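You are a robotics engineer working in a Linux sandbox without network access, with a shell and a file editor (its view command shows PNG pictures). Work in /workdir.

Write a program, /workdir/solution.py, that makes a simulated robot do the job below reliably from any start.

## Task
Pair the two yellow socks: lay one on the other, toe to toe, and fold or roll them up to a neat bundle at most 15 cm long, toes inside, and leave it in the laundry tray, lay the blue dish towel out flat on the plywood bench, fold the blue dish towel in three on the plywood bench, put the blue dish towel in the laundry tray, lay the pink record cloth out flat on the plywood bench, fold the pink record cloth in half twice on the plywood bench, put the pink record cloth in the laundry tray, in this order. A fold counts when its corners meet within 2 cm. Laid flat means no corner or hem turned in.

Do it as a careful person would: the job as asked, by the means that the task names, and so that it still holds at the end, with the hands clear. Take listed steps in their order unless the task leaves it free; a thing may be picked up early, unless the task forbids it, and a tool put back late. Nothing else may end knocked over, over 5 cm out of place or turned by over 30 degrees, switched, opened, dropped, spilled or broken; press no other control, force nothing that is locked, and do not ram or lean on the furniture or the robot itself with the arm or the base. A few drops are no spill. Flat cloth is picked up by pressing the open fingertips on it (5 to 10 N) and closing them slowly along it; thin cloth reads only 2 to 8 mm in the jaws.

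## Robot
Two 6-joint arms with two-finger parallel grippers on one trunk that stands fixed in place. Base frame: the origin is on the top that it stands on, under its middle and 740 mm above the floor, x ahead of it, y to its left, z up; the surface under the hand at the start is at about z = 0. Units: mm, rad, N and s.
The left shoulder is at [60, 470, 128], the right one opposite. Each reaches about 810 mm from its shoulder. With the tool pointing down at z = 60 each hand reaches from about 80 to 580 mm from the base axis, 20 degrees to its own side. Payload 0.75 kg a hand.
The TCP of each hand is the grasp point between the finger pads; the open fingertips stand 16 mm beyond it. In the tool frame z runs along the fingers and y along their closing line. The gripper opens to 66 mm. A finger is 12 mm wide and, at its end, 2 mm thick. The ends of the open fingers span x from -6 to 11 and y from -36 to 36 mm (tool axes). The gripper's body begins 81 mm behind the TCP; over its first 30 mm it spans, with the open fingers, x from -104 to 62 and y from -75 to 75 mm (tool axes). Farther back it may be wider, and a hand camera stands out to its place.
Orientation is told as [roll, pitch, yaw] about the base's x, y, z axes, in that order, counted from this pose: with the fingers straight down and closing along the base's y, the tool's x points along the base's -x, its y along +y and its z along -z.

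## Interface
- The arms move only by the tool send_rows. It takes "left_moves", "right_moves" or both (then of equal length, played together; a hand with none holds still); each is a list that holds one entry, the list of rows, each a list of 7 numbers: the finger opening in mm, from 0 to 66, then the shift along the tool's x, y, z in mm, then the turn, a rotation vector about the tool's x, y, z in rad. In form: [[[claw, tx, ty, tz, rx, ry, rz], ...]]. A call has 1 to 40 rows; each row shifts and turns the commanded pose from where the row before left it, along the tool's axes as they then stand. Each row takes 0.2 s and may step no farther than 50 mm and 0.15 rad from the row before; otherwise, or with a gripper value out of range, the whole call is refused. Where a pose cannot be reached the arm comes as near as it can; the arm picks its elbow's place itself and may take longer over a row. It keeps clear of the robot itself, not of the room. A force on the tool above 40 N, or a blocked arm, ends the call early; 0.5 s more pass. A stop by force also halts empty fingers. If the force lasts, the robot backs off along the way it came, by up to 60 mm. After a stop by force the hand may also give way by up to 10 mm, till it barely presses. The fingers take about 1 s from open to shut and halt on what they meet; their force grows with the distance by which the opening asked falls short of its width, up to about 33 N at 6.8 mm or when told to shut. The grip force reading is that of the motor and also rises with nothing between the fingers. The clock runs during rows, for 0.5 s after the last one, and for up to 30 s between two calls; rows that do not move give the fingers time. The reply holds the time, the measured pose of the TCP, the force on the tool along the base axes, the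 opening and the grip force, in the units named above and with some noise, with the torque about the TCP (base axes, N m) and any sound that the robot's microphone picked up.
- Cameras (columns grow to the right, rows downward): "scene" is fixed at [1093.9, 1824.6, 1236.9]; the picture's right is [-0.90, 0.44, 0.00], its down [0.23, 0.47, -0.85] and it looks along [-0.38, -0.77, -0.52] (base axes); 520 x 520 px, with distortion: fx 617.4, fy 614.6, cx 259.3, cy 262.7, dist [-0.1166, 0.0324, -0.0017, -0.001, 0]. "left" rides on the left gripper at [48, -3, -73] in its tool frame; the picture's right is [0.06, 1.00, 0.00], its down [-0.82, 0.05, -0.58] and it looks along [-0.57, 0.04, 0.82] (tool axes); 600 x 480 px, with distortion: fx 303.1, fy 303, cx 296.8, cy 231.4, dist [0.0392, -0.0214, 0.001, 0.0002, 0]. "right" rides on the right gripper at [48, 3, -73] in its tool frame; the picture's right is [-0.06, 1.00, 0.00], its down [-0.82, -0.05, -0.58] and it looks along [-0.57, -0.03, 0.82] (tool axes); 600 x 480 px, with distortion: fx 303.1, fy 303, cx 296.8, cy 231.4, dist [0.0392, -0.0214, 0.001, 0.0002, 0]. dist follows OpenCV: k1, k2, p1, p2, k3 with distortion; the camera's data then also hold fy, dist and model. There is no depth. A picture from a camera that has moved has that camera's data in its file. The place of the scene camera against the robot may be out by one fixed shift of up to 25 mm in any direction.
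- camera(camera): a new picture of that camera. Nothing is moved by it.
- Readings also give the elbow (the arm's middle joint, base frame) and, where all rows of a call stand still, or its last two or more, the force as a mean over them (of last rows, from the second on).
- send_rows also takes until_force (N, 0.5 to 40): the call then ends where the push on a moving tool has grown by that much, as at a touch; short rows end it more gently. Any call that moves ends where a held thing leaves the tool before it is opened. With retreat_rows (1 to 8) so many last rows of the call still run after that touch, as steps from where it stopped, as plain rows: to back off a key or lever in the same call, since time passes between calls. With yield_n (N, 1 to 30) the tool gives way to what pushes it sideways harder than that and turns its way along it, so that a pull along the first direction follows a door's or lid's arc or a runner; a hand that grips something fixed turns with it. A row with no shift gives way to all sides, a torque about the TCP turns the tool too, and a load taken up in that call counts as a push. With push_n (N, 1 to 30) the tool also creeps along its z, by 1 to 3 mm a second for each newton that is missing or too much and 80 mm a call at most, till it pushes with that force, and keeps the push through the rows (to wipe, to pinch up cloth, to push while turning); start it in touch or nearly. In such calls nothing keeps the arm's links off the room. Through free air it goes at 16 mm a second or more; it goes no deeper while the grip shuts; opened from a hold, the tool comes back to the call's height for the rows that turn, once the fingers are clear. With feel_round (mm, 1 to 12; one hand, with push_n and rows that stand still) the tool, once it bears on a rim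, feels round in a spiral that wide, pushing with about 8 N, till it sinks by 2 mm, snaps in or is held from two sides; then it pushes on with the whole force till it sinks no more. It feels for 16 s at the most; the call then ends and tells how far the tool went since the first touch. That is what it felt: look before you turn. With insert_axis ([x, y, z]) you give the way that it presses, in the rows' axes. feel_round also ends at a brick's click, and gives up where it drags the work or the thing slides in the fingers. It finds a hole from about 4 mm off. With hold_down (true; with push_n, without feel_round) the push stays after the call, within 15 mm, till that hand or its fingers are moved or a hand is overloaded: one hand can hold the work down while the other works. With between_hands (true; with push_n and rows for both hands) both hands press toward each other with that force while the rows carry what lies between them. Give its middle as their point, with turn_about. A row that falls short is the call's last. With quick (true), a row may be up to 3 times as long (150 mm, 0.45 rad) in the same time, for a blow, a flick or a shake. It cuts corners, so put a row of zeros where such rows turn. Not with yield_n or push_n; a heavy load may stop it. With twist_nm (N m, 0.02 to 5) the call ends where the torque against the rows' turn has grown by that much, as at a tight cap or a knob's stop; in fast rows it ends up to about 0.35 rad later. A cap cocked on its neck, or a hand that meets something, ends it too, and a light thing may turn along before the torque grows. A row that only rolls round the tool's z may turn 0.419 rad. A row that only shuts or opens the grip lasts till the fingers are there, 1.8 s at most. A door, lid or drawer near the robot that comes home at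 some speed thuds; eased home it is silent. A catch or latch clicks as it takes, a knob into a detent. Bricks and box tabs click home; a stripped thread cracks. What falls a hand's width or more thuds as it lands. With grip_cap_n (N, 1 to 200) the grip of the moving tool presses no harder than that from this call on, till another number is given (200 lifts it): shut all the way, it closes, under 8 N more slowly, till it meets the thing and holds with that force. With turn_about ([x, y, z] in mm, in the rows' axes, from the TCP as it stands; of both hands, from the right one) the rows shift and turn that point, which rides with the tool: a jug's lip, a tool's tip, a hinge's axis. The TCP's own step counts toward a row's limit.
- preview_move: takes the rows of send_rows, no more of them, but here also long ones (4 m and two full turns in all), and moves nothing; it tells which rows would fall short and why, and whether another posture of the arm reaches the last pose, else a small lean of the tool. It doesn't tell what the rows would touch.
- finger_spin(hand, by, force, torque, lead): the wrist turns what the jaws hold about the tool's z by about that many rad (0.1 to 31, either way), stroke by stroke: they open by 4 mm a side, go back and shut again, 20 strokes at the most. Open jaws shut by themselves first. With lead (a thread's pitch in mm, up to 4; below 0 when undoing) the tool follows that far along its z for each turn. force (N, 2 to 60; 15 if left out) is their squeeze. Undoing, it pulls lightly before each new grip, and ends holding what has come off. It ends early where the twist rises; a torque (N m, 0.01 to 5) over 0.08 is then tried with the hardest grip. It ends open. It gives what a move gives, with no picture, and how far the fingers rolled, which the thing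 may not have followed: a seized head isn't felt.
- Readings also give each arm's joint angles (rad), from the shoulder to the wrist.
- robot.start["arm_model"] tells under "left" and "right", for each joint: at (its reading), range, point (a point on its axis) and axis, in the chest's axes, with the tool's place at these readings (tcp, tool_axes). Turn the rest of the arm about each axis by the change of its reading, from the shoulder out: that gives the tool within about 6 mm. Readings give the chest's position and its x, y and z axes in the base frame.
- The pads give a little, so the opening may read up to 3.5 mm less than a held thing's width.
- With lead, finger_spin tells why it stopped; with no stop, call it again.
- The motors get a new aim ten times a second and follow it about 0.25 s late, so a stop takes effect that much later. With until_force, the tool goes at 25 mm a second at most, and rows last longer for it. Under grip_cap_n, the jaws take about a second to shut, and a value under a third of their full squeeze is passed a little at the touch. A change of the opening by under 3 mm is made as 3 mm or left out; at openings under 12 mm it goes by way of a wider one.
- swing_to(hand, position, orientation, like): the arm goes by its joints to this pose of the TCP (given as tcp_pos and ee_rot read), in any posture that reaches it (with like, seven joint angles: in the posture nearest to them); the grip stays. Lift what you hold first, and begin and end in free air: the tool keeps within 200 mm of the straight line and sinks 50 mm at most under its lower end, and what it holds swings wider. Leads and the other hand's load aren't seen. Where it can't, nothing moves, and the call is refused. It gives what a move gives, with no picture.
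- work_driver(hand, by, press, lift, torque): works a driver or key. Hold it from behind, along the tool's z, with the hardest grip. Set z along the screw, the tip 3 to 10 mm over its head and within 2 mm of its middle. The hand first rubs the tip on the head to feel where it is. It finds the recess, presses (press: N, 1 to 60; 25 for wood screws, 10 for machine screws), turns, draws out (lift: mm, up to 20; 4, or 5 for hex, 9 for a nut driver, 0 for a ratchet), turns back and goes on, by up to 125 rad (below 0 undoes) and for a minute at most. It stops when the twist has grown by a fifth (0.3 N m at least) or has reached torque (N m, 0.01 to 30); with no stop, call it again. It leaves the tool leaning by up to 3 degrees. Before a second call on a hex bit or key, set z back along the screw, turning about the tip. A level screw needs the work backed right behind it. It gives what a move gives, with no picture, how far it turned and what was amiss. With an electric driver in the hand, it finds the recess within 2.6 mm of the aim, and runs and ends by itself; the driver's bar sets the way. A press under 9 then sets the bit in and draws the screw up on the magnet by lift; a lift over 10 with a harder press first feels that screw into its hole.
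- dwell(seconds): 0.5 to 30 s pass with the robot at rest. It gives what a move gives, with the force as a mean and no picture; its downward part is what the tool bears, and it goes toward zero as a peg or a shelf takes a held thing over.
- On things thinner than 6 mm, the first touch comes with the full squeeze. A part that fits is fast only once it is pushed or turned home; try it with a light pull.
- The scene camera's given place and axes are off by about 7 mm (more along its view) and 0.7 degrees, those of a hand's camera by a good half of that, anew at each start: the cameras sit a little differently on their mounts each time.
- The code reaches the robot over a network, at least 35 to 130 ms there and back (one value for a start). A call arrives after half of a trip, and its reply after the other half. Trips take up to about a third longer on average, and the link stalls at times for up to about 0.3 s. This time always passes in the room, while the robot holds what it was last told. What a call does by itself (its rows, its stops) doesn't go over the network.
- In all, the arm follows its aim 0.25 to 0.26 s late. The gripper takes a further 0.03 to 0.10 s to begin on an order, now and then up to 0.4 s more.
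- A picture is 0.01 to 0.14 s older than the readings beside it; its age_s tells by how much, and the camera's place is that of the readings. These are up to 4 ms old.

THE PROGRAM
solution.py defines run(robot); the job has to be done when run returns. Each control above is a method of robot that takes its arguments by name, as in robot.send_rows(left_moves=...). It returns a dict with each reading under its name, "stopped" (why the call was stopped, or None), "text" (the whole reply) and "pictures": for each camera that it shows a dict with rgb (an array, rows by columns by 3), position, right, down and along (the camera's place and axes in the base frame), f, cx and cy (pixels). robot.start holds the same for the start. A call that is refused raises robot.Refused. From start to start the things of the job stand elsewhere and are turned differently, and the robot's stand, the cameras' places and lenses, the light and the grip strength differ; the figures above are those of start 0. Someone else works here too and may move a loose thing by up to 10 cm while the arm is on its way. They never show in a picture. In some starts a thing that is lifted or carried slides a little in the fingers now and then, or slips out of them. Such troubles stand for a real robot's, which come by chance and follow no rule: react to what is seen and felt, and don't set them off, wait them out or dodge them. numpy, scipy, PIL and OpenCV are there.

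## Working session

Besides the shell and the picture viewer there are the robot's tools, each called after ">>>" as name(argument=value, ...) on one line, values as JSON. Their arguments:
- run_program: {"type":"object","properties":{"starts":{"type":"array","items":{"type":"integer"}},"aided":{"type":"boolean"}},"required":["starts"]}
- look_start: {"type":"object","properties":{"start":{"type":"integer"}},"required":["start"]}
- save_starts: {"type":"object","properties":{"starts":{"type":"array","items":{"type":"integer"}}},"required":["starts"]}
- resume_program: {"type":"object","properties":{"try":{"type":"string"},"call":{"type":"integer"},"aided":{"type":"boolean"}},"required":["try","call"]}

Start 0 reads:
time_s: 0.0
left_tcp_pos: [347.7, 398.2, 286.8]
left_ee_rot: [0.004, 0.012, 0.0]
left_contact_force: [0.7, -0.2, 0.3]
left_moment: [0.03, 0.02, 0.02]
left_opening: 66.0
left_gripper_force: 0.1
left_joint angles: [0.246, -0.183, 0.0, 1.578, -0.002, 1.761, 0.246]
left_elbow: [64.0, 469.0, 434.0]
right_tcp_pos: [395.5, -470.1, 203.5]
right_ee_rot: [-0.002, 0.014, 0.005]
right_contact_force: [-0.3, 0.2, 0.5]
right_moment: [-0.01, -0.02, 0.01]
right_opening: 66.0
right_gripper_force: 0.1
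right_joint angles: [0.002, -0.066, 0.0, 1.73, -0.002, 1.492, -0.003]
right_elbow: [100.1, -470.0, 430.9]
chest position: [0.0, 0.2, 128.0]
chest axes: [[1.0, 0.0, 0.0], [0.0, 1.0, 0.0], [0.0, 0.0, 1.0]]
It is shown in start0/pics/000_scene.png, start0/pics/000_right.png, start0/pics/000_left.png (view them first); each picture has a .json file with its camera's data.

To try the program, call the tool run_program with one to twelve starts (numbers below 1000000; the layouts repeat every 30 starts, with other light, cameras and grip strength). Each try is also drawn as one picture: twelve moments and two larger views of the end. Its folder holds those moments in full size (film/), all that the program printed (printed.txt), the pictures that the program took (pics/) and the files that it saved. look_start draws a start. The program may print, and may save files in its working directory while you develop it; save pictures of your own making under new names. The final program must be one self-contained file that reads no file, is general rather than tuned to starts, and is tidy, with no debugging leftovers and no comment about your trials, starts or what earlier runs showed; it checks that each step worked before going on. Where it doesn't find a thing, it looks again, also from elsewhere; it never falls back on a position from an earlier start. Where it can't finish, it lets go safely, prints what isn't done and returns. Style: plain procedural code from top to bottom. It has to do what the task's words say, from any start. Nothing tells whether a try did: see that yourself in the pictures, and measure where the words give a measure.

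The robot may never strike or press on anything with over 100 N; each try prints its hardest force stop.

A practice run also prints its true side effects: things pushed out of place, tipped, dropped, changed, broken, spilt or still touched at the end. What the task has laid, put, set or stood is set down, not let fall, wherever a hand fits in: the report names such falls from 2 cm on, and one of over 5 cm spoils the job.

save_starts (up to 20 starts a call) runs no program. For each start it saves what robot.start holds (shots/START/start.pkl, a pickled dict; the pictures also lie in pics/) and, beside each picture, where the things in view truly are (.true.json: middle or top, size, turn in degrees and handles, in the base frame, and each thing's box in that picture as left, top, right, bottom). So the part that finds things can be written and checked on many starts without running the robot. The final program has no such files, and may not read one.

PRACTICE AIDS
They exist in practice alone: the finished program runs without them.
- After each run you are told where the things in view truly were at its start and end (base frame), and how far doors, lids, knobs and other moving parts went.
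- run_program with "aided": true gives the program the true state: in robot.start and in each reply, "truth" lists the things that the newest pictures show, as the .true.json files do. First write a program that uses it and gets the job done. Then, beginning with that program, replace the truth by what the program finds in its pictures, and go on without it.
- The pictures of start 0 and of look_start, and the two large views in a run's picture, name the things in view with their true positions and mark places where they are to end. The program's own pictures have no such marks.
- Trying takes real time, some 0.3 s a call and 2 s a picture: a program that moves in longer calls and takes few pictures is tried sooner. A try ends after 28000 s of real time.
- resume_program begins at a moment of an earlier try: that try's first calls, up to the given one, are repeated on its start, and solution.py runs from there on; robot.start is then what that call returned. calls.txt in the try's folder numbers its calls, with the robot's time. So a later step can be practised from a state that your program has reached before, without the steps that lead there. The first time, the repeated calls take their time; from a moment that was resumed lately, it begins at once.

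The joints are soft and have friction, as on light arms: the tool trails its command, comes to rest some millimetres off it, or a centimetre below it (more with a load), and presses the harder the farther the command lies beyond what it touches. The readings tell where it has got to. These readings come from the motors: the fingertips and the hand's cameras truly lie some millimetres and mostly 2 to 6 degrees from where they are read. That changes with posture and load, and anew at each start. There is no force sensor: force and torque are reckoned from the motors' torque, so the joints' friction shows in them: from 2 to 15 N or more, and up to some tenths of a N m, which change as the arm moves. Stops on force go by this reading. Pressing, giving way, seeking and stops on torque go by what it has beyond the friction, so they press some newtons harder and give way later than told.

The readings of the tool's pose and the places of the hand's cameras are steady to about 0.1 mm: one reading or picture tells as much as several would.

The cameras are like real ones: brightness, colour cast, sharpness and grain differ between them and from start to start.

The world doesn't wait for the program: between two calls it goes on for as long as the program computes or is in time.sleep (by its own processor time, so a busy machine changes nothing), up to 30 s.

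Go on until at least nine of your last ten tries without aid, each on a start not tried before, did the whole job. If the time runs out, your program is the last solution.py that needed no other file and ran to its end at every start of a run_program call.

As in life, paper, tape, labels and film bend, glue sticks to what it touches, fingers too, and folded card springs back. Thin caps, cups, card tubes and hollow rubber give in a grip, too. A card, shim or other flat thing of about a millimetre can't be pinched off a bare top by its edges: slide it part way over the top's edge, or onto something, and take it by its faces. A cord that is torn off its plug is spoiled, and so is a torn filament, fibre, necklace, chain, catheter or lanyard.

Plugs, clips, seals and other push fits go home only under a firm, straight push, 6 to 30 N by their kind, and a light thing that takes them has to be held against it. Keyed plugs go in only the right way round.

```bash
cd /workdir; ls -laR . | head -50; cat start0/pics/*.json; nproc; free -g; python3 -c "import cv2, scipy, numpy; print(cv2.__version__, scipy.__version__, numpy.__version__)"; pip list 2>/dev/null
```

```text
.:
total 16
drwxr-xr-x  4 agent agent 4096 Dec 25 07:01 .
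drwxr-xr-x 22 root  root  4096 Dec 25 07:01 ..
drwxr-xr-x  2 agent agent 4096 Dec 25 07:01 pics
drwxr-xr-x  3 agent agent 4096 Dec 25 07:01 start0

./pics:
total 8
drwxr-xr-x 2 agent agent 4096 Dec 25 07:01 .
drwxr-xr-x 4 agent agent 4096 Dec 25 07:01 ..

./start0:
total 12
drwxr-xr-x 3 agent agent 4096 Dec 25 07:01 .
drwxr-xr-x 4 agent agent 4096 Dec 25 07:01 ..
drwxr-xr-x 2 agent agent 4096 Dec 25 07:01 pics

./start0/pics:
total 1224
drwxr-xr-x 2 agent agent   4096 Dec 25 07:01 .
drwxr-xr-x 3 agent agent   4096 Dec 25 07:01 ..
-rw-r--r-- 1 agent agent    271 Jan  1  1970 000_left.json
-rw-r--r-- 1 agent agent 402264 Jan  1  1970 000_left.png
-rw-r--r-- 1 agent agent    275 Jan  1  1970 000_right.json
-rw-r--r-- 1 agent agent 354760 Jan  1  1970 000_right.png
-rw-r--r-- 1 agent agent    275 Jan  1  1970 000_scene.json
-rw-r--r-- 1 agent agent 468559 Jan  1  1970 000_scene.png
{"position": [300.5, 394.5, 360.5], "right": [-0.0607, 0.9982, 0.0031], "down": [0.824, 0.0484, 0.5645], "along": [0.5633, 0.0368, -0.8255], "f": 303.1, "cx": 296.8, "cy": 231.4, "fy": 303.0, "dist": [0.0392, -0.0214, 0.001, 0.0002, 0], "model": "radial", "age_s": 0.023}{"position": [348.0, -466.6, 277.2], "right": [0.0543, 0.9985, -0.0048], "down": [0.8251, -0.0422, 0.5635], "along": [0.5624, -0.0346, -0.8261], "f": 303.1, "cx": 296.8, "cy": 231.4, "fy": 303.0, "dist": [0.0392, -0.0214, 0.001, 0.0002, 0], "model": "radial", "age_s": 0.046}{"position": [1093.9, 1824.6, 1236.9], "right": [-0.8969, 0.4422, 0.0], "down": [0.2299, 0.4664, -0.8542], "along": [-0.3777, -0.7661, -0.52], "f": 617.4, "cx": 259.3, "cy": 262.7, "fy": 614.6, "dist": [-0.1166, 0.0324, -0.0017, -0.001, 0], "model": "radial", "age_s": 0.077}2
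               total        used        free      shared  buff/cache   available
Mem:               3           0           3           0           0           3
Swap:              0           0           0
4.12.0 1.16.1 2.3.5
```

View /workdir/start0/pics/000_scene.png

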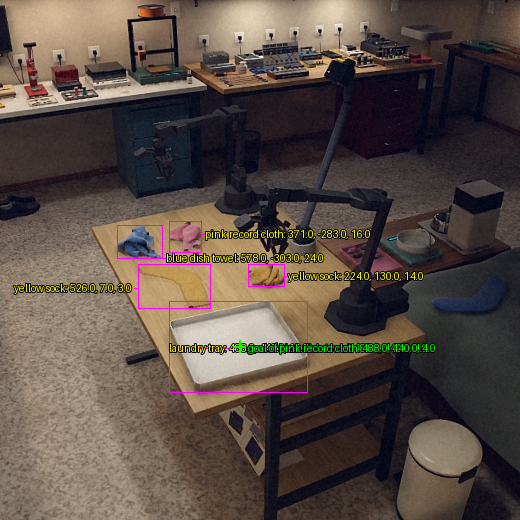

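View /workdir/start0/pics/000_left.png

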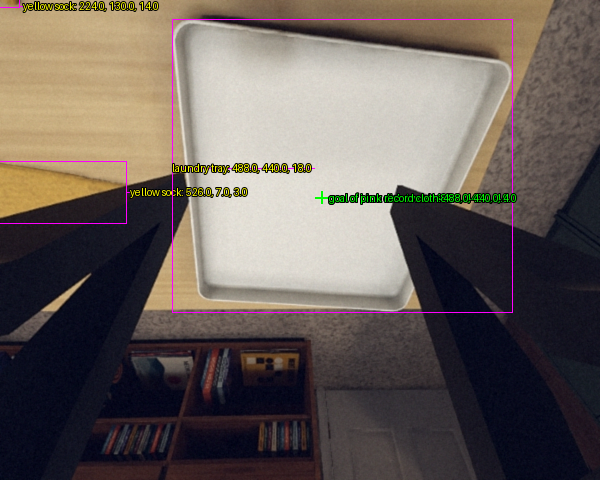

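View /workdir/start0/pics/000_right.png

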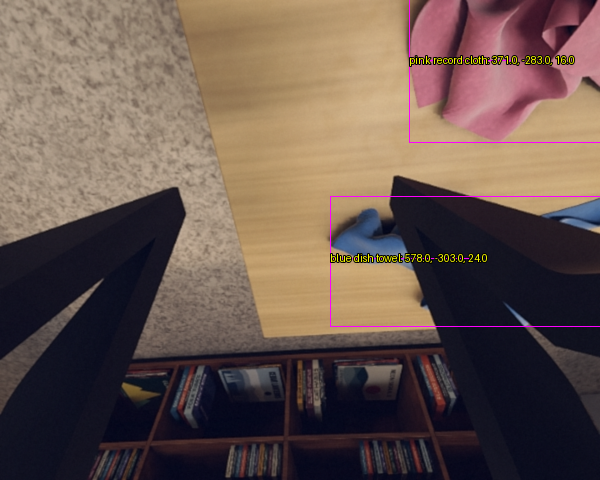

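>>> save_starts(starts=[0,1,2,3,4,5,6,7,8,9,10,11,12,13,14,15,16,17,18,19])

```text
shots/0: start.pkl, pics/000_scene.true.json, pics/000_right.true.json, pics/000_left.true.json
shots/1: start.pkl, pics/000_scene.true.json, pics/000_right.true.json, pics/000_left.true.json
shots/2: start.pkl, pics/000_scene.true.json, pics/000_right.true.json, pics/000_left.true.json
shots/3: start.pkl, pics/000_scene.true.json, pics/000_right.true.json, pics/000_left.true.json
shots/4: start.pkl, pics/000_scene.true.json, pics/000_right.true.json, pics/000_left.true.json
shots/5: start.pkl, pics/000_scene.true.json, pics/000_right.true.json, pics/000_left.true.json
shots/6: start.pkl, pics/000_scene.true.json, pics/000_right.true.json, pics/000_left.true.json
shots/7: start.pkl, pics/000_scene.true.json, pics/000_right.true.json, pics/000_left.true.json
shots/8: start.pkl, pics/000_scene.true.json, pics/000_right.true.json, pics/000_left.true.json
shots/9: start.pkl, pics/000_scene.true.json, pics/000_right.true.json, pics/000_left.true.json
shots/10: start.pkl, pics/000_scene.true.json, pics/000_right.true.json, pics/000_left.true.json
shots/11: start.pkl, pics/000_scene.true.json, pics/000_right.true.json, pics/000_left.true.json
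shots/12: start.pkl, pics/000_scene.true.json, pics/000_right.true.json, pics/000_left.true.json
shots/13: start.pkl, pics/000_scene.true.json, pics/000_right.true.json, pics/000_left.true.json
shots/14: start.pkl, pics/000_scene.true.json, pics/000_right.true.json, pics/000_left.true.json
shots/15: start.pkl, pics/000_scene.true.json, pics/000_right.true.json, pics/000_left.true.json
shots/16: start.pkl, pics/000_scene.true.json, pics/000_right.true.json, pics/000_left.true.json
shots/17: start.pkl, pics/000_scene.true.json, pics/000_right.true.json, pics/000_left.true.json
shots/18: start.pkl, pics/000_scene.true.json, pics/000_right.true.json, pics/000_left.true.json
shots/19: start.pkl, pics/000_scene.true.json, pics/000_right.true.json, pics/000_left.true.json
```

```bash
cd /workdir; ls -R shots | head -30; cat shots/0/pics/*scene*.true.json
```

```text
shots:
0
1
10
11
12
13
14
15
16
17
18
19
2
3
4
5
6
7
8
9

shots/0:
pics
start.pkl

shots/0/pics:
000_left.json
000_left.png
000_left.true.json
{"time_s": 0.0, "things": [{"name": "wash tray", "top": [488.0, 440.0, 4.0], "size": [314.0, 344.0], "yaw": 85.0}, {"name": "yellow sock", "centre": [526.0, 7.0, 3.0], "corners": [[474.0, 195.0, 3.0], [572.0, -154.0, 1.0], [628.0, -145.0, 6.0], [548.0, 182.0, 6.0]], "top_z": 11.0, "own_corners": [[625.0, -149.0, 7.0], [449.0, -27.0, 2.0], [474.0, 195.0, 3.0], [548.0, 182.0, 6.0]], "lies_open": 1.0, "neck": [546.0, -15.0, 3.0], "box": [138, 264, 210, 308]}, {"name": "yellow sock", "centre": [224.0, 130.0, 14.0], "corners": [[173.0, 165.0, 11.0], [185.0, 77.0, 8.0], [270.0, 73.0, 3.0], [292.0, 151.0, 2.0]], "top_z": 43.0, "own_corners": [[176.0, 158.0, 8.0], [275.0, 104.0, 1.0], [292.0, 151.0, 2.0], [279.0, 89.0, 13.0]], "lies_open": 0.37, "neck": [192.0, 120.0, 22.0], "box":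 [248, 264, 284, 286]}, {"name": "blue dish towel", "centre": [578.0, -303.0, 24.0], "corners": [[531.0, -438.0, 14.0], [550.0, -447.0, 1.0], [622.0, -230.0, 2.0], [518.0, -180.0, 1.0]], "top_z": 71.0, "own_corners": [[550.0, -447.0, 1.0], [510.0, -336.0, 1.0], [518.0, -180.0, 1.0], [544.0, -315.0, 45.0]], "lies_open": 0.21, "box": [117, 225, 162, 258]}, {"name": "plywood bench", "top": [310.0, 50.0, 0.0], "size": [1190.0, 790.0], "yaw": 90.0}, {"name": "pink record cloth", "centre": [371.0, -283.0, 16.0], "corners": [[325.0, -346.0, 11.0], [416.0, -369.0, 1.0], [433.0, -193.0, 1.0], [364.0, -179.0, 17.0]], "top_z": 55.0, "own_corners": [[416.0, -369.0, 1.0], [390.0, -295.0, 1.0], [405.0, -178.0, 1.0], [388.0, -298.0, 36.0]], "lies_open": 0.28, "box": [169, 221, 201, 252]}, {"name": "laundry tray", "centre": [488.0, 440.0, 18.0], "size": [320.0, 350.0, 35.0], "yaw": 85.0, "tilt": 0, "foot_top_z": [0.0, 35.0], "box": [169, 301, 307, 392]}]}
```

>>> save_starts(starts=[20,21,22,23,24,25,26,27,28,29])

```text
shots/20: start.pkl, pics/000_scene.true.json, pics/000_right.true.json, pics/000_left.true.json
shots/21: start.pkl, pics/000_scene.true.json, pics/000_right.true.json, pics/000_left.true.json
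shots/22: start.pkl, pics/000_scene.true.json, pics/000_right.true.json, pics/000_left.true.json
shots/23: start.pkl, pics/000_scene.true.json, pics/000_right.true.json, pics/000_left.true.json
shots/24: start.pkl, pics/000_scene.true.json, pics/000_right.true.json, pics/000_left.true.json
shots/25: start.pkl, pics/000_scene.true.json, pics/000_right.true.json, pics/000_left.true.json
shots/26: start.pkl, pics/000_scene.true.json, pics/000_right.true.json, pics/000_left.true.json
shots/27: start.pkl, pics/000_scene.true.json, pics/000_right.true.json, pics/000_left.true.json
shots/28: start.pkl, pics/000_scene.true.json, pics/000_right.true.json, pics/000_left.true.json
shots/29: start.pkl, pics/000_scene.true.json, pics/000_right.true.json, pics/000_left.true.json
```

```bash
cd /workdir; cat > show0.py <<'E'
import pickle, json, numpy as np, cv2
s=pickle.load(open('shots/0/start.pkl','rb'))
def d(x,i=0):
    for k,v in x.items():
        if isinstance(v,dict): print(' '*i,k); d(v,i+2)
        elif isinstance(v,np.ndarray): print(' '*i,k,v.shape)
        else: print(' '*i,k,repr(v)[:1500])
d(s)
for g in range(5):
    ims=[cv2.imread(f'shots/{i}/pics/000_scene.png') for i in range(g*6,g*6+6)]
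    for j,im in enumerate(ims): cv2.putText(im,str(g*6+j),(5,25),0,1,(0,255,0),2)
    cv2.imwrite(f'pics/sc{g}.png',np.vstack([np.hstack(ims[:3]),np.hstack(ims[3:])]))
E
python3 show0.py
```

```text
 stopped None
 text 'time_s: 0.0\nleft_tcp_pos: [347.7, 398.2, 286.8]\nleft_ee_rot: [0.004, 0.012, 0.0]\nleft_contact_force: [0.7, -0.2, 0.3]\nleft_moment: [0.03, 0.02, 0.02]\nleft_opening: 66.0\nleft_gripper_force: 0.1\nleft_joint angles: [0.246, -0.183, 0.0, 1.578, -0.002, 1.761, 0.246]\nleft_elbow: [64.0, 469.0, 434.0]\nright_tcp_pos: [395.5, -470.1, 203.5]\nright_ee_rot: [-0.002, 0.014, 0.005]\nright_contact_force: [-0.3, 0.2, 0.5]\nright_moment: [-0.01, -0.02, 0.01]\nright_opening: 66.0\nright_gripper_force: 0.1\nright_joint angles: [0.002, -0.066, 0.0, 1.73, -0.002, 1.492, -0.003]\nright_elbow: [100.1, -470.0, 430.9]\nchest position: [0.0, 0.2, 128.0]\nchest axes: [[1.0, 0.0, 0.0], [0.0, 1.0, 0.0], [0.0, 0.0, 1.0]]'
 time_s 0.0
 left_tcp_pos [347.7, 398.2, 286.8]
 left_ee_rot [0.004, 0.012, 0.0]
 left_contact_force [0.7, -0.2, 0.3]
 left_moment [0.03, 0.02, 0.02]
 left_opening 66.0
 left_gripper_force 0.1
 left_joint angles [0.246, -0.183, 0.0, 1.578, -0.002, 1.761, 0.246]
 left_elbow [64.0, 469.0, 434.0]
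 right_tcp_pos [395.5, -470.1, 203.5]
 right_ee_rot [-0.002, 0.014, 0.005]
 right_contact_force [-0.3, 0.2, 0.5]
 right_moment [-0.01, -0.02, 0.01]
 right_opening 66.0
 right_gripper_force 0.1
 right_joint angles [0.002, -0.066, 0.0, 1.73, -0.002, 1.492, -0.003]
 right_elbow [100.1, -470.0, 430.9]
 chest position [0.0, 0.2, 128.0]
 chest axes [[1.0, 0.0, 0.0], [0.0, 1.0, 0.0], [0.0, 0.0, 1.0]]
 pictures
   scene
     position (3,)
     right (3,)
     down (3,)
     along (3,)
     f 617.4
     cx 259.3
     cy 262.7
     fy 614.6
     dist (5,)
     model 'radial'
     age_s 0.077
     rgb (520, 520, 3)
   right
     position (3,)
     right (3,)
     down (3,)
     along (3,)
     f 303.1
     cx 296.8
     cy 231.4
     fy 303.0
     dist (5,)
     model 'radial'
     age_s 0.046
     rgb (480, 600, 3)
   left
     position (3,)
     right (3,)
     down (3,)
     along (3,)
     f 303.1
     cx 296.8
     cy 231.4
     fy 303.0
     dist (5,)
     model 'radial'
     age_s 0.023
     rgb (480, 600, 3)
 arm_model
   left
     at [0.24574, -0.18326, 0.0, 1.57795, -0.00087, 1.76051, 0.24539]
     range [[-3.05433, 3.05433], [-1.81514, 1.22173], [0.0, 0.0], [0.03491, 3.10669], [-3.05433, 3.05433], [-1.8326, 2.19911], [-3.05433, 3.05433]]
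     point [[60.0, 470.0, -48.0], [60.0, 470.0, 0.0], [60.0, 470.0, 0.0], [63.8, 469.1, 305.9], [254.8, 421.1, 340.9], [350.3, 397.2, 358.4], [348.9, 397.6, 253.7]]
     axis [[0.0, 0.0, -1.0], [0.2433, 0.9699, 0.0], [0.0, 0.0, 0.0], [0.2433, 0.9699, 0.0], [-0.955, 0.2396, -0.1752], [0.2432, 0.97, 0.0009], [0.013, -0.0042, 0.9999]]
     slides [False, False, False, False, False, False, False]
     tcp [347.7, 398.0, 158.7]
     tool_axes [[-0.9999, -0.0006, 0.0122], [-0.0005, 1.0, 0.0042], [-0.0122, 0.0042, -0.9999]]
   right
     at [0.00122, -0.06597, 0.0, 1.73049, -0.00192, 1.49173, -0.00436]
     range [[-3.05433, 3.05433], [-1.81514, 1.22173], [0.0, 0.0], [0.03491, 3.10669], [-3.05433, 3.05433], [-1.8326, 2.19911], [-3.05433, 3.05433]]
     point [[60.0, -470.0, -48.0], [60.0, -470.0, 0.0], [60.0, -470.0, 0.0], [99.6, -470.0, 303.3], [298.8, -469.7, 284.6], [398.3, -469.6, 275.2], [396.8, -469.8, 170.5]]
     axis [[0.0, 0.0, 1.0], [-0.0011, 1.0, 0.0], [0.0, 0.0, 0.0], [-0.0011, 1.0, 0.0], [0.9956, 0.0011, -0.0936], [-0.0013, 1.0, -0.002], [-0.0146, -0.002, -0.9999]]
     slides [False, False, False, False, False, False, False]
     tcp [395.5, -470.0, 75.5]
     tool_axes [[-0.9999, -0.0048, 0.0138], [-0.0048, 1.0, -0.0019], [-0.0138, -0.002, -0.9999]]
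```

View /workdir/pics/sc0.png

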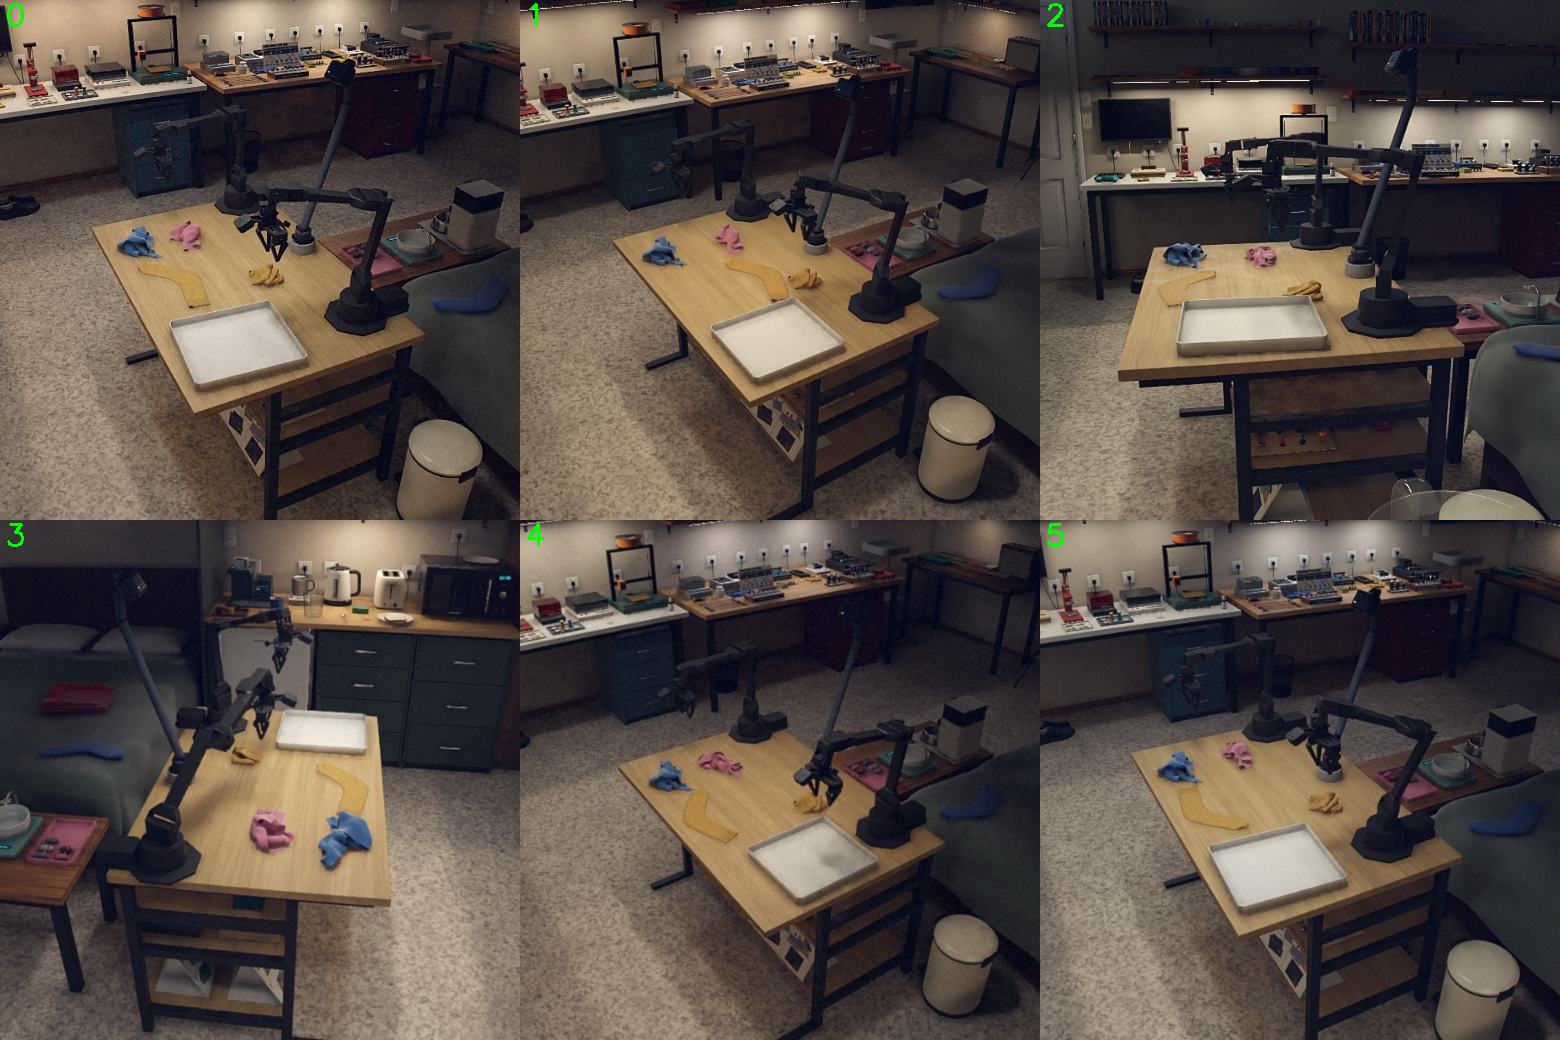

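View /workdir/pics/sc1.png

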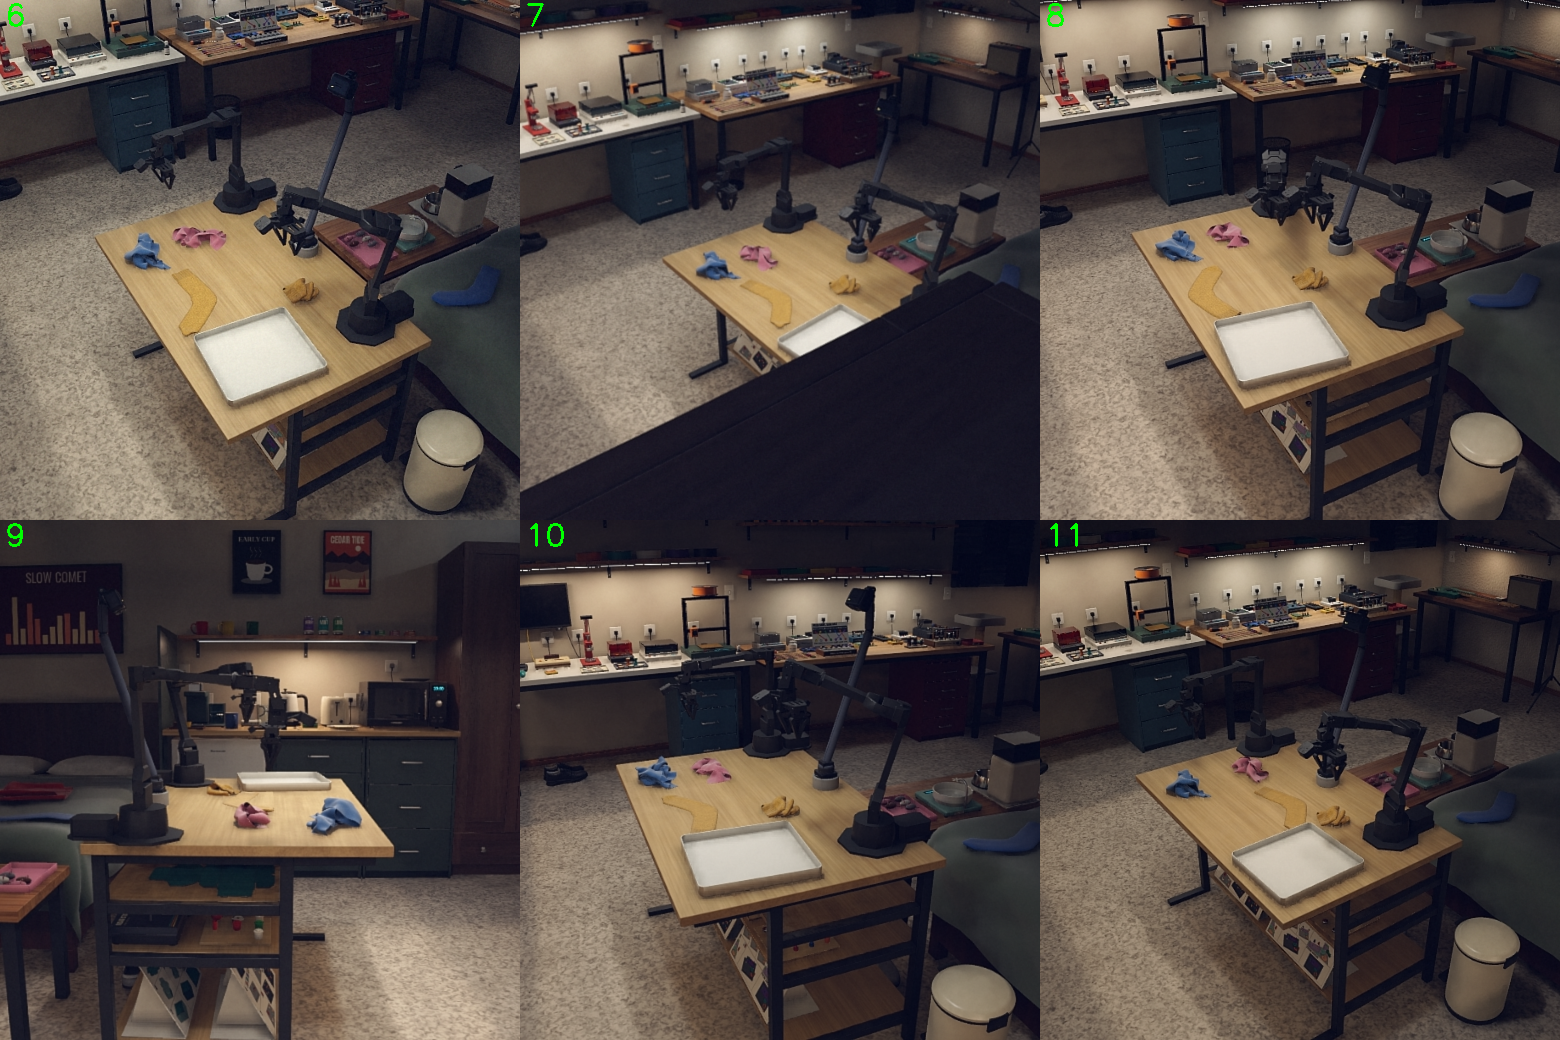

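```bash
cd /workdir; cat > show1.py <<'E'
import pickle, json, numpy as np, cv2
for i in range(30):
    s=pickle.load(open(f'shots/{i}/start.pkl','rb'))
    t=json.load(open(f'shots/{i}/pics/000_scene.true.json'))
    print(i, 'scene',s['pictures']['scene']['position'], s['pictures']['scene']['f'], s['pictures']['scene']['rgb'].shape, s['left_tcp_pos'], s['right_tcp_pos'], s['arm_model']['left']['point'][1], s['pictures']['left']['f'])
    o=[]
    for th in t['things']:
        if th['name']=='wash tray': continue
        if 'own_corners' in th: o.append(f"{th['name'][:8]} {[int(v) for v in th['centre'][:2]]} {th['lies_open']}")
        else: o.append(f"{th['name'][:8]} {[int(v) for v in th.get('centre',th.get('top'))]} {[int(v) for v in th.get('size')]} {th.get('yaw')}")
    print('    ',' | '.join(o))
E
python3 show1.py
```

```text
0 scene [1093.9 1824.6 1236.9] 617.4 (520, 520, 3) [347.7, 398.2, 286.8] [395.5, -470.1, 203.5] [60.0, 470.0, 0.0] 303.1
     yellow s [526, 7] 1.0 | yellow s [224, 130] 0.37 | blue dis [578, -303] 0.21 | plywood  [310, 50, 0] [1190, 790] 90.0 | pink rec [371, -283] 0.28 | laundry  [488, 440, 18] [320, 350, 35] 85.0
1 scene [1383.5 1826.6 1314. ] 617.4 (520, 520, 3) [319.0, 325.7, 321.2] [395.6, -469.8, 203.5] [60.0, 470.0, 0.0] 303.1
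     yellow s [315, 64] 1.0 | yellow s [182, 188] 0.38 | blue dis [578, -303] 0.21 | plywood  [310, 50, 0] [1190, 790] 90.0 | pink rec [273, -266] 0.26 | laundry  [484, 447, 18] [320, 350, 35] 89.0
2 scene [ 511.5 1906.5  574.4] 617.4 (520, 520, 3) [313.8, 360.9, 251.3] [395.6, -470.2, 203.6] [60.0, 470.0, 0.0] 303.1
     yellow s [574, 43] 1.0 | yellow s [216, 204] 0.38 | blue dis [578, -303] 0.21 | plywood  [310, 50, 0] [1190, 790] 90.0 | pink rec [297, -268] 0.27 | laundry  [403, 449, 18] [320, 350, 35] 88.0
3 scene [  513.1 -1857.9  1131.1] 617.4 (520, 520, 3) [314.2, 318.3, 327.7] [289.1, 10.4, 209.9] [60.0, 470.0, 0.0] 303.1
     yellow s [574, 20] 1.0 | yellow s [196, 193] 0.38 | blue dis [578, -303] 0.21 | plywood  [310, 50, 0] [1190, 790] 90.0 | pink rec [342, -282] 0.32 | laundry  [482, 432, 18] [320, 350, 35] 89.0
4 scene [1420.4 1753.9 1419.6] 617.4 (520, 520, 3) [366.6, 473.7, 273.4] [395.4, -470.4, 203.4] [60.0, 470.0, 0.0] 303.1
     yellow s [575, 12] 1.0 | yellow s [182, 181] 0.39 | blue dis [578, -303] 0.21 | plywood  [310, 50, 0] [1190, 790] 90.0 | pink rec [335, -289] 0.32 | laundry  [386, 456, 18] [320, 350, 35] 91.0
5 scene [1076.4 1827.2 1253.1] 617.4 (520, 520, 3) [273.6, 416.2, 330.4] [395.6, -470.6, 203.6] [60.0, 470.0, 0.0] 303.1
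     yellow s [524, 21] 1.0 | yellow s [117, 182] 0.37 | blue dis [528, -303] 0.21 | plywood  [260, 50, 0] [1190, 790] 90.0 | pink rec [261, -319] 0.26 | laundry  [443, 432, 18] [320, 350, 35] 87.0
6 scene [1182.9 1627.4 1529.1] 617.4 (520, 520, 3) [287.4, 304.0, 328.3] [395.8, -471.1, 203.6] [60.0, 470.0, 0.0] 303.1
     yellow s [526, 46] 1.0 | yellow s [158, 211] 0.38 | blue dis [578, -303] 0.21 | plywood  [310, 50, 0] [1190, 790] 90.0 | pink rec [339, -301] 0.33 | laundry  [464, 410, 18] [320, 350, 35] 85.0
7 scene [1759.1 1724.6 1442.1] 617.4 (520, 520, 3) [285.7, 306.6, 341.8] [395.3, -469.9, 203.7] [60.0, 470.0, 0.0] 303.1
     yellow s [525, 51] 1.0 | yellow s [211, 156] 0.38 | blue dis [578, -303] 0.21 | plywood  [310, 50, 0] [1190, 790] 90.0 | pink rec [358, -278] 0.31 | laundry  [501, 439, 18] [320, 350, 35] 95.0
8 scene [1170.1 1848.4 1228.1] 617.4 (520, 520, 3) [286.0, 305.6, 328.0] [289.5, 5.4, 210.5] [60.0, 470.0, 0.0] 303.1
     yellow s [575, 54] 1.0 | yellow s [221, 157] 0.39 | blue dis [583, -303] 0.23 | plywood  [310, 50, 0] [1190, 790] 90.0 | pink rec [355, -306] 0.26 | laundry  [498, 444, 18] [320, 350, 35] 82.0
9 scene [  385.5 -2078.8   406.7] 617.4 (520, 520, 3) [305.4, 348.3, 278.7] [395.3, -470.6, 203.6] [60.0, 470.0, 0.0] 303.1Traceback (most recent call last):
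  File "/workdir/show1.py", line 10, in <module>
    else: o.append(f"{th['name'][:8]} {[int(v) for v in th.get('centre',th.get('top'))]} {[int(v) for v in th.get('size')]} {th.get('yaw')}")
                                                                                                           ~~~~~~^^^^^^^^
TypeError: 'NoneType' object is not iterable
```

```bash
cd /workdir; cat > show1.py <<'E'
import pickle, json, numpy as np, cv2
for i in range(9,30):
    s=pickle.load(open(f'shots/{i}/start.pkl','rb'))
    th={}
    for c in ['scene','left','right']:
        t=json.load(open(f'shots/{i}/pics/000_{c}.true.json'))
        for x in t['things']:
            th[(x['name'],tuple(x.get('centre',x.get('top',[]))))]=x
    print(i, 'scene',s['pictures']['scene']['position'], s['left_tcp_pos'], s['right_tcp_pos'])
    o=[]
    for th in th.values():
        if th['name']=='wash tray': continue
        if 'own_corners' in th: o.append(f"{th['name'][:8]} {[int(v) for v in th['centre'][:2]]} {th['lies_open']}")
        else: o.append(f"{th['name'][:8]} {th.get('centre',th.get('top'))} {th.get('yaw')}")
    print('    ',' | '.join(o))
E
python3 show1.py; python3 -c "
import cv2,numpy as np
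a=[cv2.imread(f'pics/sc{g}.png') for g in (2,3,4)]
cv2.imwrite('pics/scx.png',cv2.resize(np.vstack([np.hstack([x[:520],x[520:]]) for x in a]),None,fx=0.62,fy=0.62,interpolation=cv2.INTER_AREA))"
```

```text
9 scene [  385.5 -2078.8   406.7] [305.4, 348.3, 278.7] [395.3, -470.6, 203.6]
     yellow s [315, 40] 1.0 | yellow s [212, 234] 0.38 | blue dis [578, -303] 0.21 | plywood  [310.0, 50.0, 0.0] 90.0 | pink rec [341, -262] 0.26 | laundry  [444.0, 451.0, 18.0] 97.0 | teal mai [300.0, -428.0, -168.0] None | teal mai [381.0, -353.0, -168.0] None | teal mai [300.0, -396.0, -168.0] None | teal mai [300.0, -363.0, -168.0] None | teal mai [219.0, -353.0, -168.0] None | teal mai [382.0, -250.0, -168.0] None | teal mai [300.0, -250.0, -168.0] 90.0
10 scene [ 942.4 1955.4  914.3] [268.1, 321.1, 342.0] [395.2, -470.7, 203.3]
     yellow s [525, 50] 1.0 | yellow s [237, 147] 0.38 | blue dis [583, -313] 0.22 | plywood  [310.0, 50.0, 0.0] 90.0 | pink rec [363, -304] 0.29 | laundry  [456.0, 435.0, 18.0] 86.0
11 scene [1426.1 1862.  1273.5] [307.0, 405.3, 310.5] [395.6, -469.8, 203.1]
     yellow s [265, 73] 1.0 | yellow s [164, 257] 0.38 | blue dis [528, -303] 0.21 | plywood  [260.0, 50.0, 0.0] 90.0 | pink rec [216, -293] 0.3 | laundry  [451.0, 423.0, 18.0] 92.0
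12 scene [ 2163.3 -1997.   1215.6] [371.7, 393.7, 262.8] [288.8, 1.2, 210.3]
     yellow s [315, 44] 1.0 | yellow s [190, 164] 0.38 | blue dis [588, -308] 0.26 | plywood  [310.0, 50.0, 0.0] 90.0 | pink rec [371, -327] 0.25 | laundry  [473.0, 428.0, 18.0] 81.0
13 scene [ 935.8 1950.3  926.4] [331.3, 415.3, 263.9] [395.3, -469.9, 203.4]
     yellow s [365, 35] 1.0 | yellow s [205, 112] 0.38 | blue dis [578, -303] 0.21 | plywood  [310.0, 50.0, 0.0] 90.0 | pink rec [357, -270] 0.27 | laundry  [415.0, 445.0, 18.0] 80.0
14 scene [ 1497.5 -1972.6  1398.9] [345.0, 461.4, 258.8] [395.7, -469.5, 203.1]
     yellow s [315, 43] 1.0 | yellow s [174, 229] 0.38 | blue dis [578, -303] 0.21 | plywood  [310.0, 50.0, 0.0] 90.0 | pink rec [284, -319] 0.33 | laundry  [458.0, 423.0, 18.0] 85.0 | teal mai [300.0, -428.0, -168.0] None
15 scene [ 1576.  -2131.7  1144.8] [347.8, 462.8, 252.7] [395.5, -469.9, 203.4]
     yellow s [315, 27] 1.0 | yellow s [226, 124] 0.39 | blue dis [576, -294] 0.21 | plywood  [310.0, 50.0, 0.0] 90.0 | pink rec [379, -312] 0.29 | laundry  [471.0, 409.0, 18.0] 96.0 | teal mai [300.0, -428.0, -168.0] None | teal mai [300.0, -363.0, -168.0] None
16 scene [1071.8 1887.6 1125. ] [341.0, 467.7, 233.5] [395.8, -470.4, 203.5]
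     yellow s [364, 32] 1.0 | yellow s [199, 202] 0.38 | blue dis [578, -303] 0.21 | plywood  [310.0, 50.0, 0.0] 90.0 | pink rec [296, -242] 0.33 | laundry  [498.0, 415.0, 18.0] 84.0
17 scene [ 358.9 1838.2  489.1] [278.9, 394.4, 279.6] [395.6, -469.6, 203.5]
     yellow s [525, 30] 1.0 | yellow s [197, 210] 0.38 | blue dis [582, -310] 0.22 | plywood  [310.0, 50.0, 0.0] 90.0 | pink rec [364, -304] 0.32 | laundry  [468.0, 443.0, 18.0] 93.0
18 scene [1442.  1848.8 1277.7] [338.8, 425.0, 240.6] [288.8, 8.1, 210.3]
     yellow s [526, 14] 1.0 | yellow s [196, 160] 0.38 | blue dis [578, -303] 0.21 | plywood  [310.0, 50.0, 0.0] 90.0 | pink rec [284, -282] 0.41 | laundry  [495.0, 410.0, 18.0] 98.0
19 scene [1195.3 1898.3 1147.4] [318.4, 343.6, 242.7] [395.7, -469.4, 203.2]
     yellow s [527, 29] 1.0 | yellow s [206, 152] 0.38 | blue dis [578, -303] 0.21 | plywood  [310.0, 50.0, 0.0] 90.0 | pink rec [307, -266] 0.29 | laundry  [462.0, 408.0, 18.0] 95.0
20 scene [  571.2 -2115.8  1486.5] [353.5, 445.9, 282.1] [395.4, -469.3, 203.6]
     yellow s [526, 30] 1.0 | yellow s [189, 231] 0.38 | blue dis [578, -303] 0.21 | plywood  [310.0, 50.0, 0.0] 90.0 | pink rec [326, -263] 0.29 | laundry  [406.0, 445.0, 18.0] 87.0 | teal mai [300.0, -428.0, -168.0] None
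21 scene [ 1844.4 -2363.2   445.7] [318.9, 383.6, 294.1] [395.3, -470.3, 203.3]
     yellow s [266, 6] 1.0 | yellow s [121, 193] 0.38 | blue dis [528, -303] 0.21 | plywood  [260.0, 50.0, 0.0] 90.0 | pink rec [313, -232] 0.24 | laundry  [445.0, 440.0, 18.0] 84.0 | teal mai [331.0, -353.0, -168.0] None | teal mai [250.0, -428.0, -168.0] None | teal mai [250.0, -363.0, -168.0] None | teal mai [332.0, -250.0, -168.0] None
22 scene [ 1998.8 -1884.5  1428.5] [381.9, 419.0, 301.8] [395.3, -470.7, 203.1]
     yellow s [525, 21] 1.0 | yellow s [140, 174] 0.37 | blue dis [528, -303] 0.21 | plywood  [260.0, 50.0, 0.0] 90.0 | pink rec [315, -281] 0.26 | laundry  [435.0, 430.0, 18.0] 77.0 | teal mai [250.0, -428.0, -168.0] None
23 scene [ 425.1 1898.   393.1] [355.6, 425.2, 238.0] [395.4, -470.6, 203.2]
     yellow s [575, 41] 1.0 | yellow s [183, 191] 0.38 | blue dis [582, -306] 0.21 | plywood  [310.0, 50.0, 0.0] 90.0 | pink rec [388, -286] 0.27 | laundry  [449.0, 439.0, 18.0] 98.0
24 scene [1590.2 1655.  1543.1] [386.6, 434.5, 284.9] [395.2, -469.6, 203.0]
     yellow s [315, 38] 1.0 | yellow s [200, 207] 0.38 | blue dis [578, -303] 0.21 | plywood  [310.0, 50.0, 0.0] 90.0 | pink rec [371, -254] 0.31 | laundry  [467.0, 403.0, 18.0] 89.0
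25 scene [ 642.3 1689.1 1196.1] [295.9, 296.2, 307.9] [395.3, -469.8, 203.3]
     yellow s [574, 12] 1.0 | yellow s [218, 205] 0.38 | blue dis [578, -303] 0.21 | plywood  [310.0, 50.0, 0.0] 90.0 | pink rec [333, -305] 0.3 | laundry  [431.0, 454.0, 18.0] 84.0
26 scene [  829.4 -1976.1  1186.5] [350.3, 423.4, 331.6] [288.8, -5.6, 210.3]
     yellow s [366, 18] 1.0 | yellow s [202, 194] 0.38 | blue dis [583, -312] 0.23 | plywood  [310.0, 50.0, 0.0] 90.0 | pink rec [361, -293] 0.32 | laundry  [456.0, 415.0, 18.0] 92.0
27 scene [  675.2 -2148.5  1503.4] [400.9, 445.1, 283.9] [289.4, 3.9, 209.6]
     yellow s [575, 60] 1.0 | yellow s [168, 214] 0.39 | blue dis [578, -305] 0.19 | plywood  [310.0, 50.0, 0.0] 90.0 | pink rec [342, -310] 0.37 | laundry  [448.0, 449.0, 18.0] 95.0
28 scene [2198.6 1577.4 1494. ] [376.3, 465.2, 299.8] [395.3, -470.1, 203.4]
     yellow s [575, 40] 1.0 | yellow s [224, 242] 0.38 | blue dis [578, -303] 0.21 | plywood  [310.0, 50.0, 0.0] 90.0 | pink rec [318, -266] 0.32 | laundry  [470.0, 443.0, 18.0] 87.0
29 scene [ 929.6 1834.9 1140.5] [314.1, 366.1, 244.3] [288.8, 9.2, 210.6]
     yellow s [365, 24] 1.0 | yellow s [243, 137] 0.38 | blue dis [578, -303] 0.21 | plywood  [310.0, 50.0, 0.0] 90.0 | pink rec [371, -287] 0.3 | laundry  [494.0, 410.0, 18.0] 87.0
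```

View /workdir/pics/scx.png

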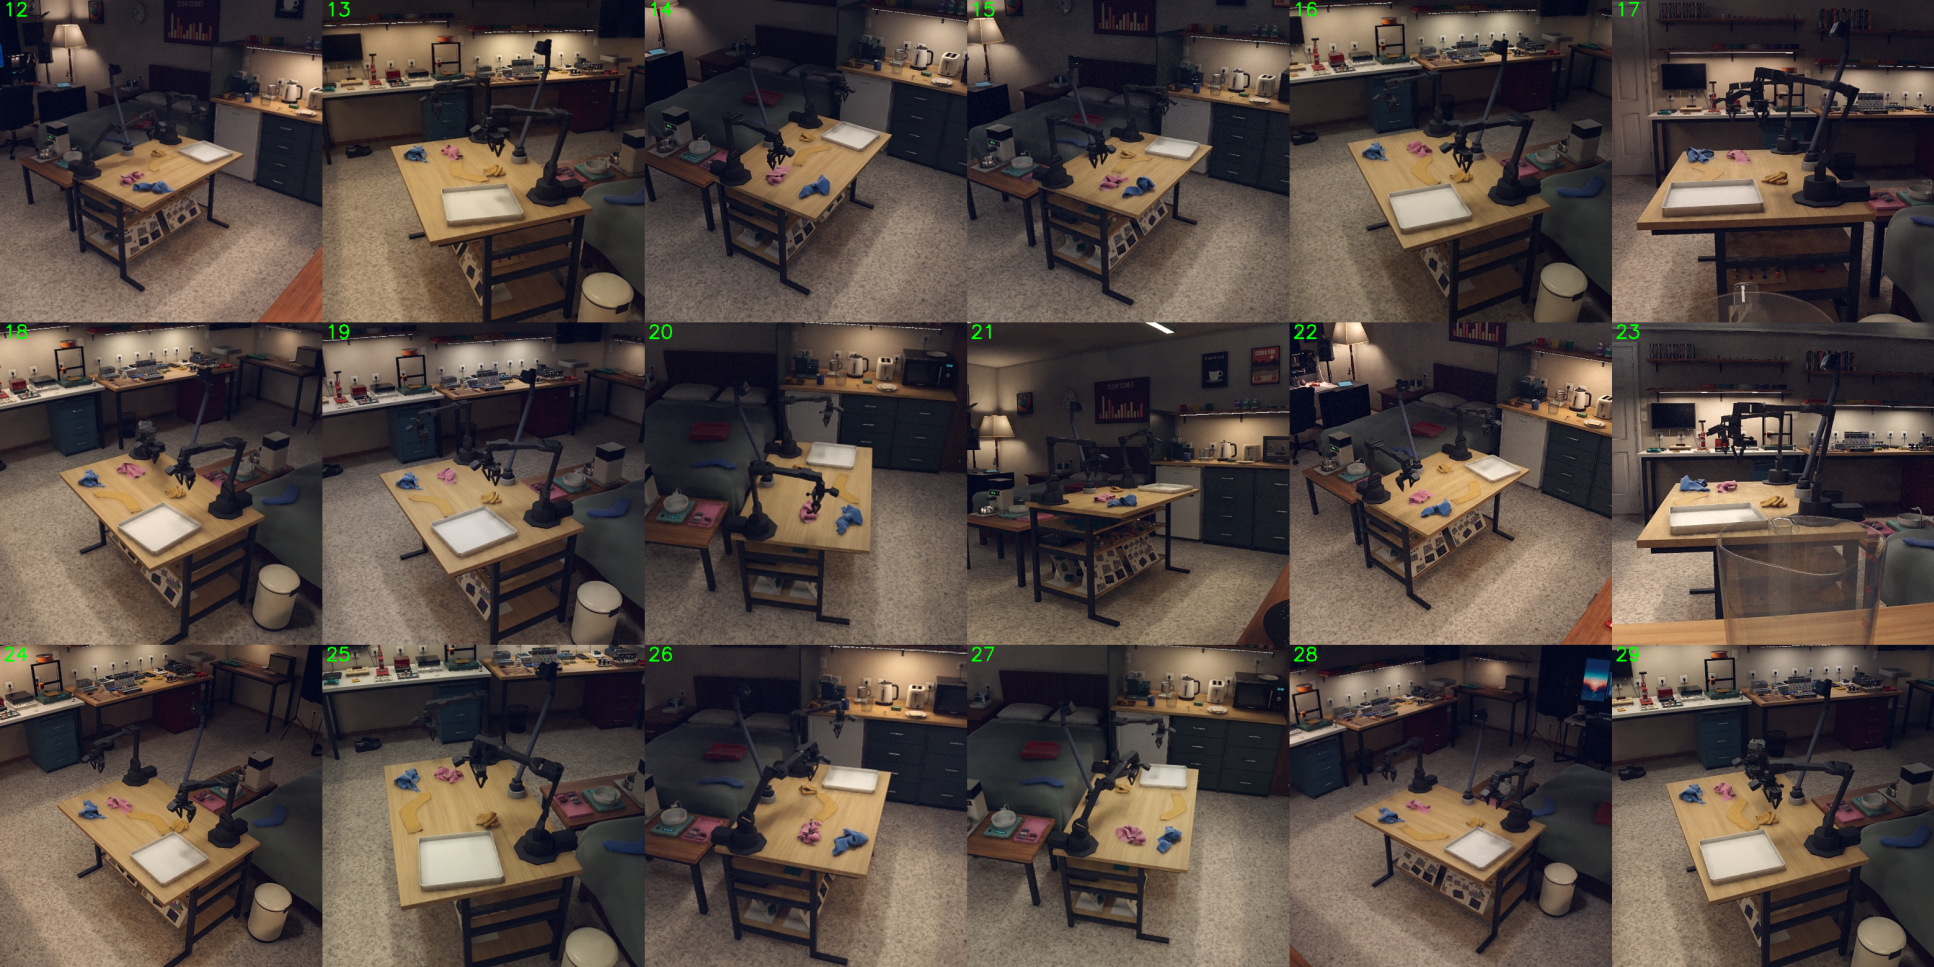

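```bash
mkdir -p /workdir/dev; cd /workdir; cat > dev/base0.py <<'E'
import time, pickle
import numpy as np, cv2
from scipy.spatial.transform import Rotation as Rot
np.set_printoptions(precision=3, suppress=True, linewidth=160)
R0 = np.diag([-1.0, 1.0, -1.0])
S = {}
LOG = []
def rot_of(rpy): return Rot.from_euler('xyz', rpy).as_matrix() @ R0
def pose(h): 
    r=S['r']; return np.array(r[h+'_tcp_pos'],float), rot_of(r[h+'_ee_rot'])
def note(r,t0,what):
    S['r']=r
    print(f"{what} real={time.time()-t0:.1f} t={r['time_s']} stop={r['stopped']} pics={list(r.get('pictures',{}))}")
    for h in ('left','right'):
        if h+'_tcp_pos' in r: print('   ',h,r[h+'_tcp_pos'],r[h+'_ee_rot'],'F',r[h+'_contact_force'],'op',r[h+'_opening'],r[h+'_gripper_force'],'cmd',S['cmd'][h][0])
def init(robot):
    S['robot']=robot; S['r']=robot.start
    S['cmd']={h:pose(h) for h in ('left','right')}
    S['grip']={h:robot.start[h+'_opening'] for h in ('left','right')}
def go(step=40,**kw):
    tg={h:kw.pop(h) for h in ('left','right') if h in kw}
    n=kw.pop('n',1)
    for h,(p,R,g) in tg.items():
        p0,Ra=S['cmd'][h]
        n=max(n,int(np.ceil(np.linalg.norm(np.array(p)-p0)/step)),int(np.ceil(Rot.from_matrix(Ra.T@R).magnitude()/0.14)))
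    for h,(p,R,g) in tg.items():
        p0,Ra=S['cmd'][h]; rv=Rot.from_matrix(Ra.T@R).as_rotvec()/n; d=(np.array(p)-p0)/n
        rows=[];Rc=Ra
        for i in range(n):
            rows.append([float(g),*map(float,Rc.T@d),*map(float,rv)]); Rc=Rc@Rot.from_rotvec(rv).as_matrix()
        kw[h+'_moves']=[rows]; S['cmd'][h]=(np.array(p,float),R); S['grip'][h]=g
    t0=time.time(); r=S['robot'].send_rows(**kw); note(r,t0,f'go n={n}')
    return r
def cam(h):
    t0=time.time(); r=S['robot'].camera(camera=h); print('cam',h,f'{time.time()-t0:.1f}',list(r.keys()))
    LOG.append(dict(h=h,pic=dict(r['pictures'][h]),r={k:v for k,v in S['r'].items() if k!='pictures'},truth=r.get('truth')))
    return r
E
cat dev/base0.py > solution.py; cat >> solution.py <<'E'
def run(robot):
    init(robot)
    print(robot.start.keys()); print(robot.start.get('truth'))
    L=S['cmd']['left']; Rr=S['cmd']['right']
    r=go(left=(L[0],L[1],66),right=(Rr[0],Rr[1],66)); print(r['text']); print(r.keys())
    go(left=(L[0],L[1],66),right=(Rr[0],Rr[1],66))
    go(left=(L[0]+[100,0,0],L[1],66),right=(Rr[0]+[100,0,0],Rr[1],66))
    go(left=(L[0],L[1],66),right=(Rr[0],Rr[1],66))
    go(left=([330,200,350],rot_of([0,0.5,-0.7]),66),right=([330,-200,350],rot_of([0,0.5,0.7]),66))
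    r=cam('left');print(r['text']);cam('right')
    go(left=([330,200,350],rot_of([0,0.5,-0.7]),0),right=([330,-200,350],rot_of([0,0.5,0.7]),0))
    cam('left');cam('right')
    go(left=([500,50,200],rot_of([0,0.3,-0.7]),66),right=([500,-330,200],rot_of([0,0.3,0.2]),66))
    cam('left');cam('right')
    go(left=([230,110,150],rot_of([0,0.0,-0.9]),66),right=([380,-280,150],rot_of([0,0.0,0.5]),66))
    cam('left');cam('right')
    pickle.dump(LOG,open('log.pkl','wb'))
E
```

```text
(no output)
```

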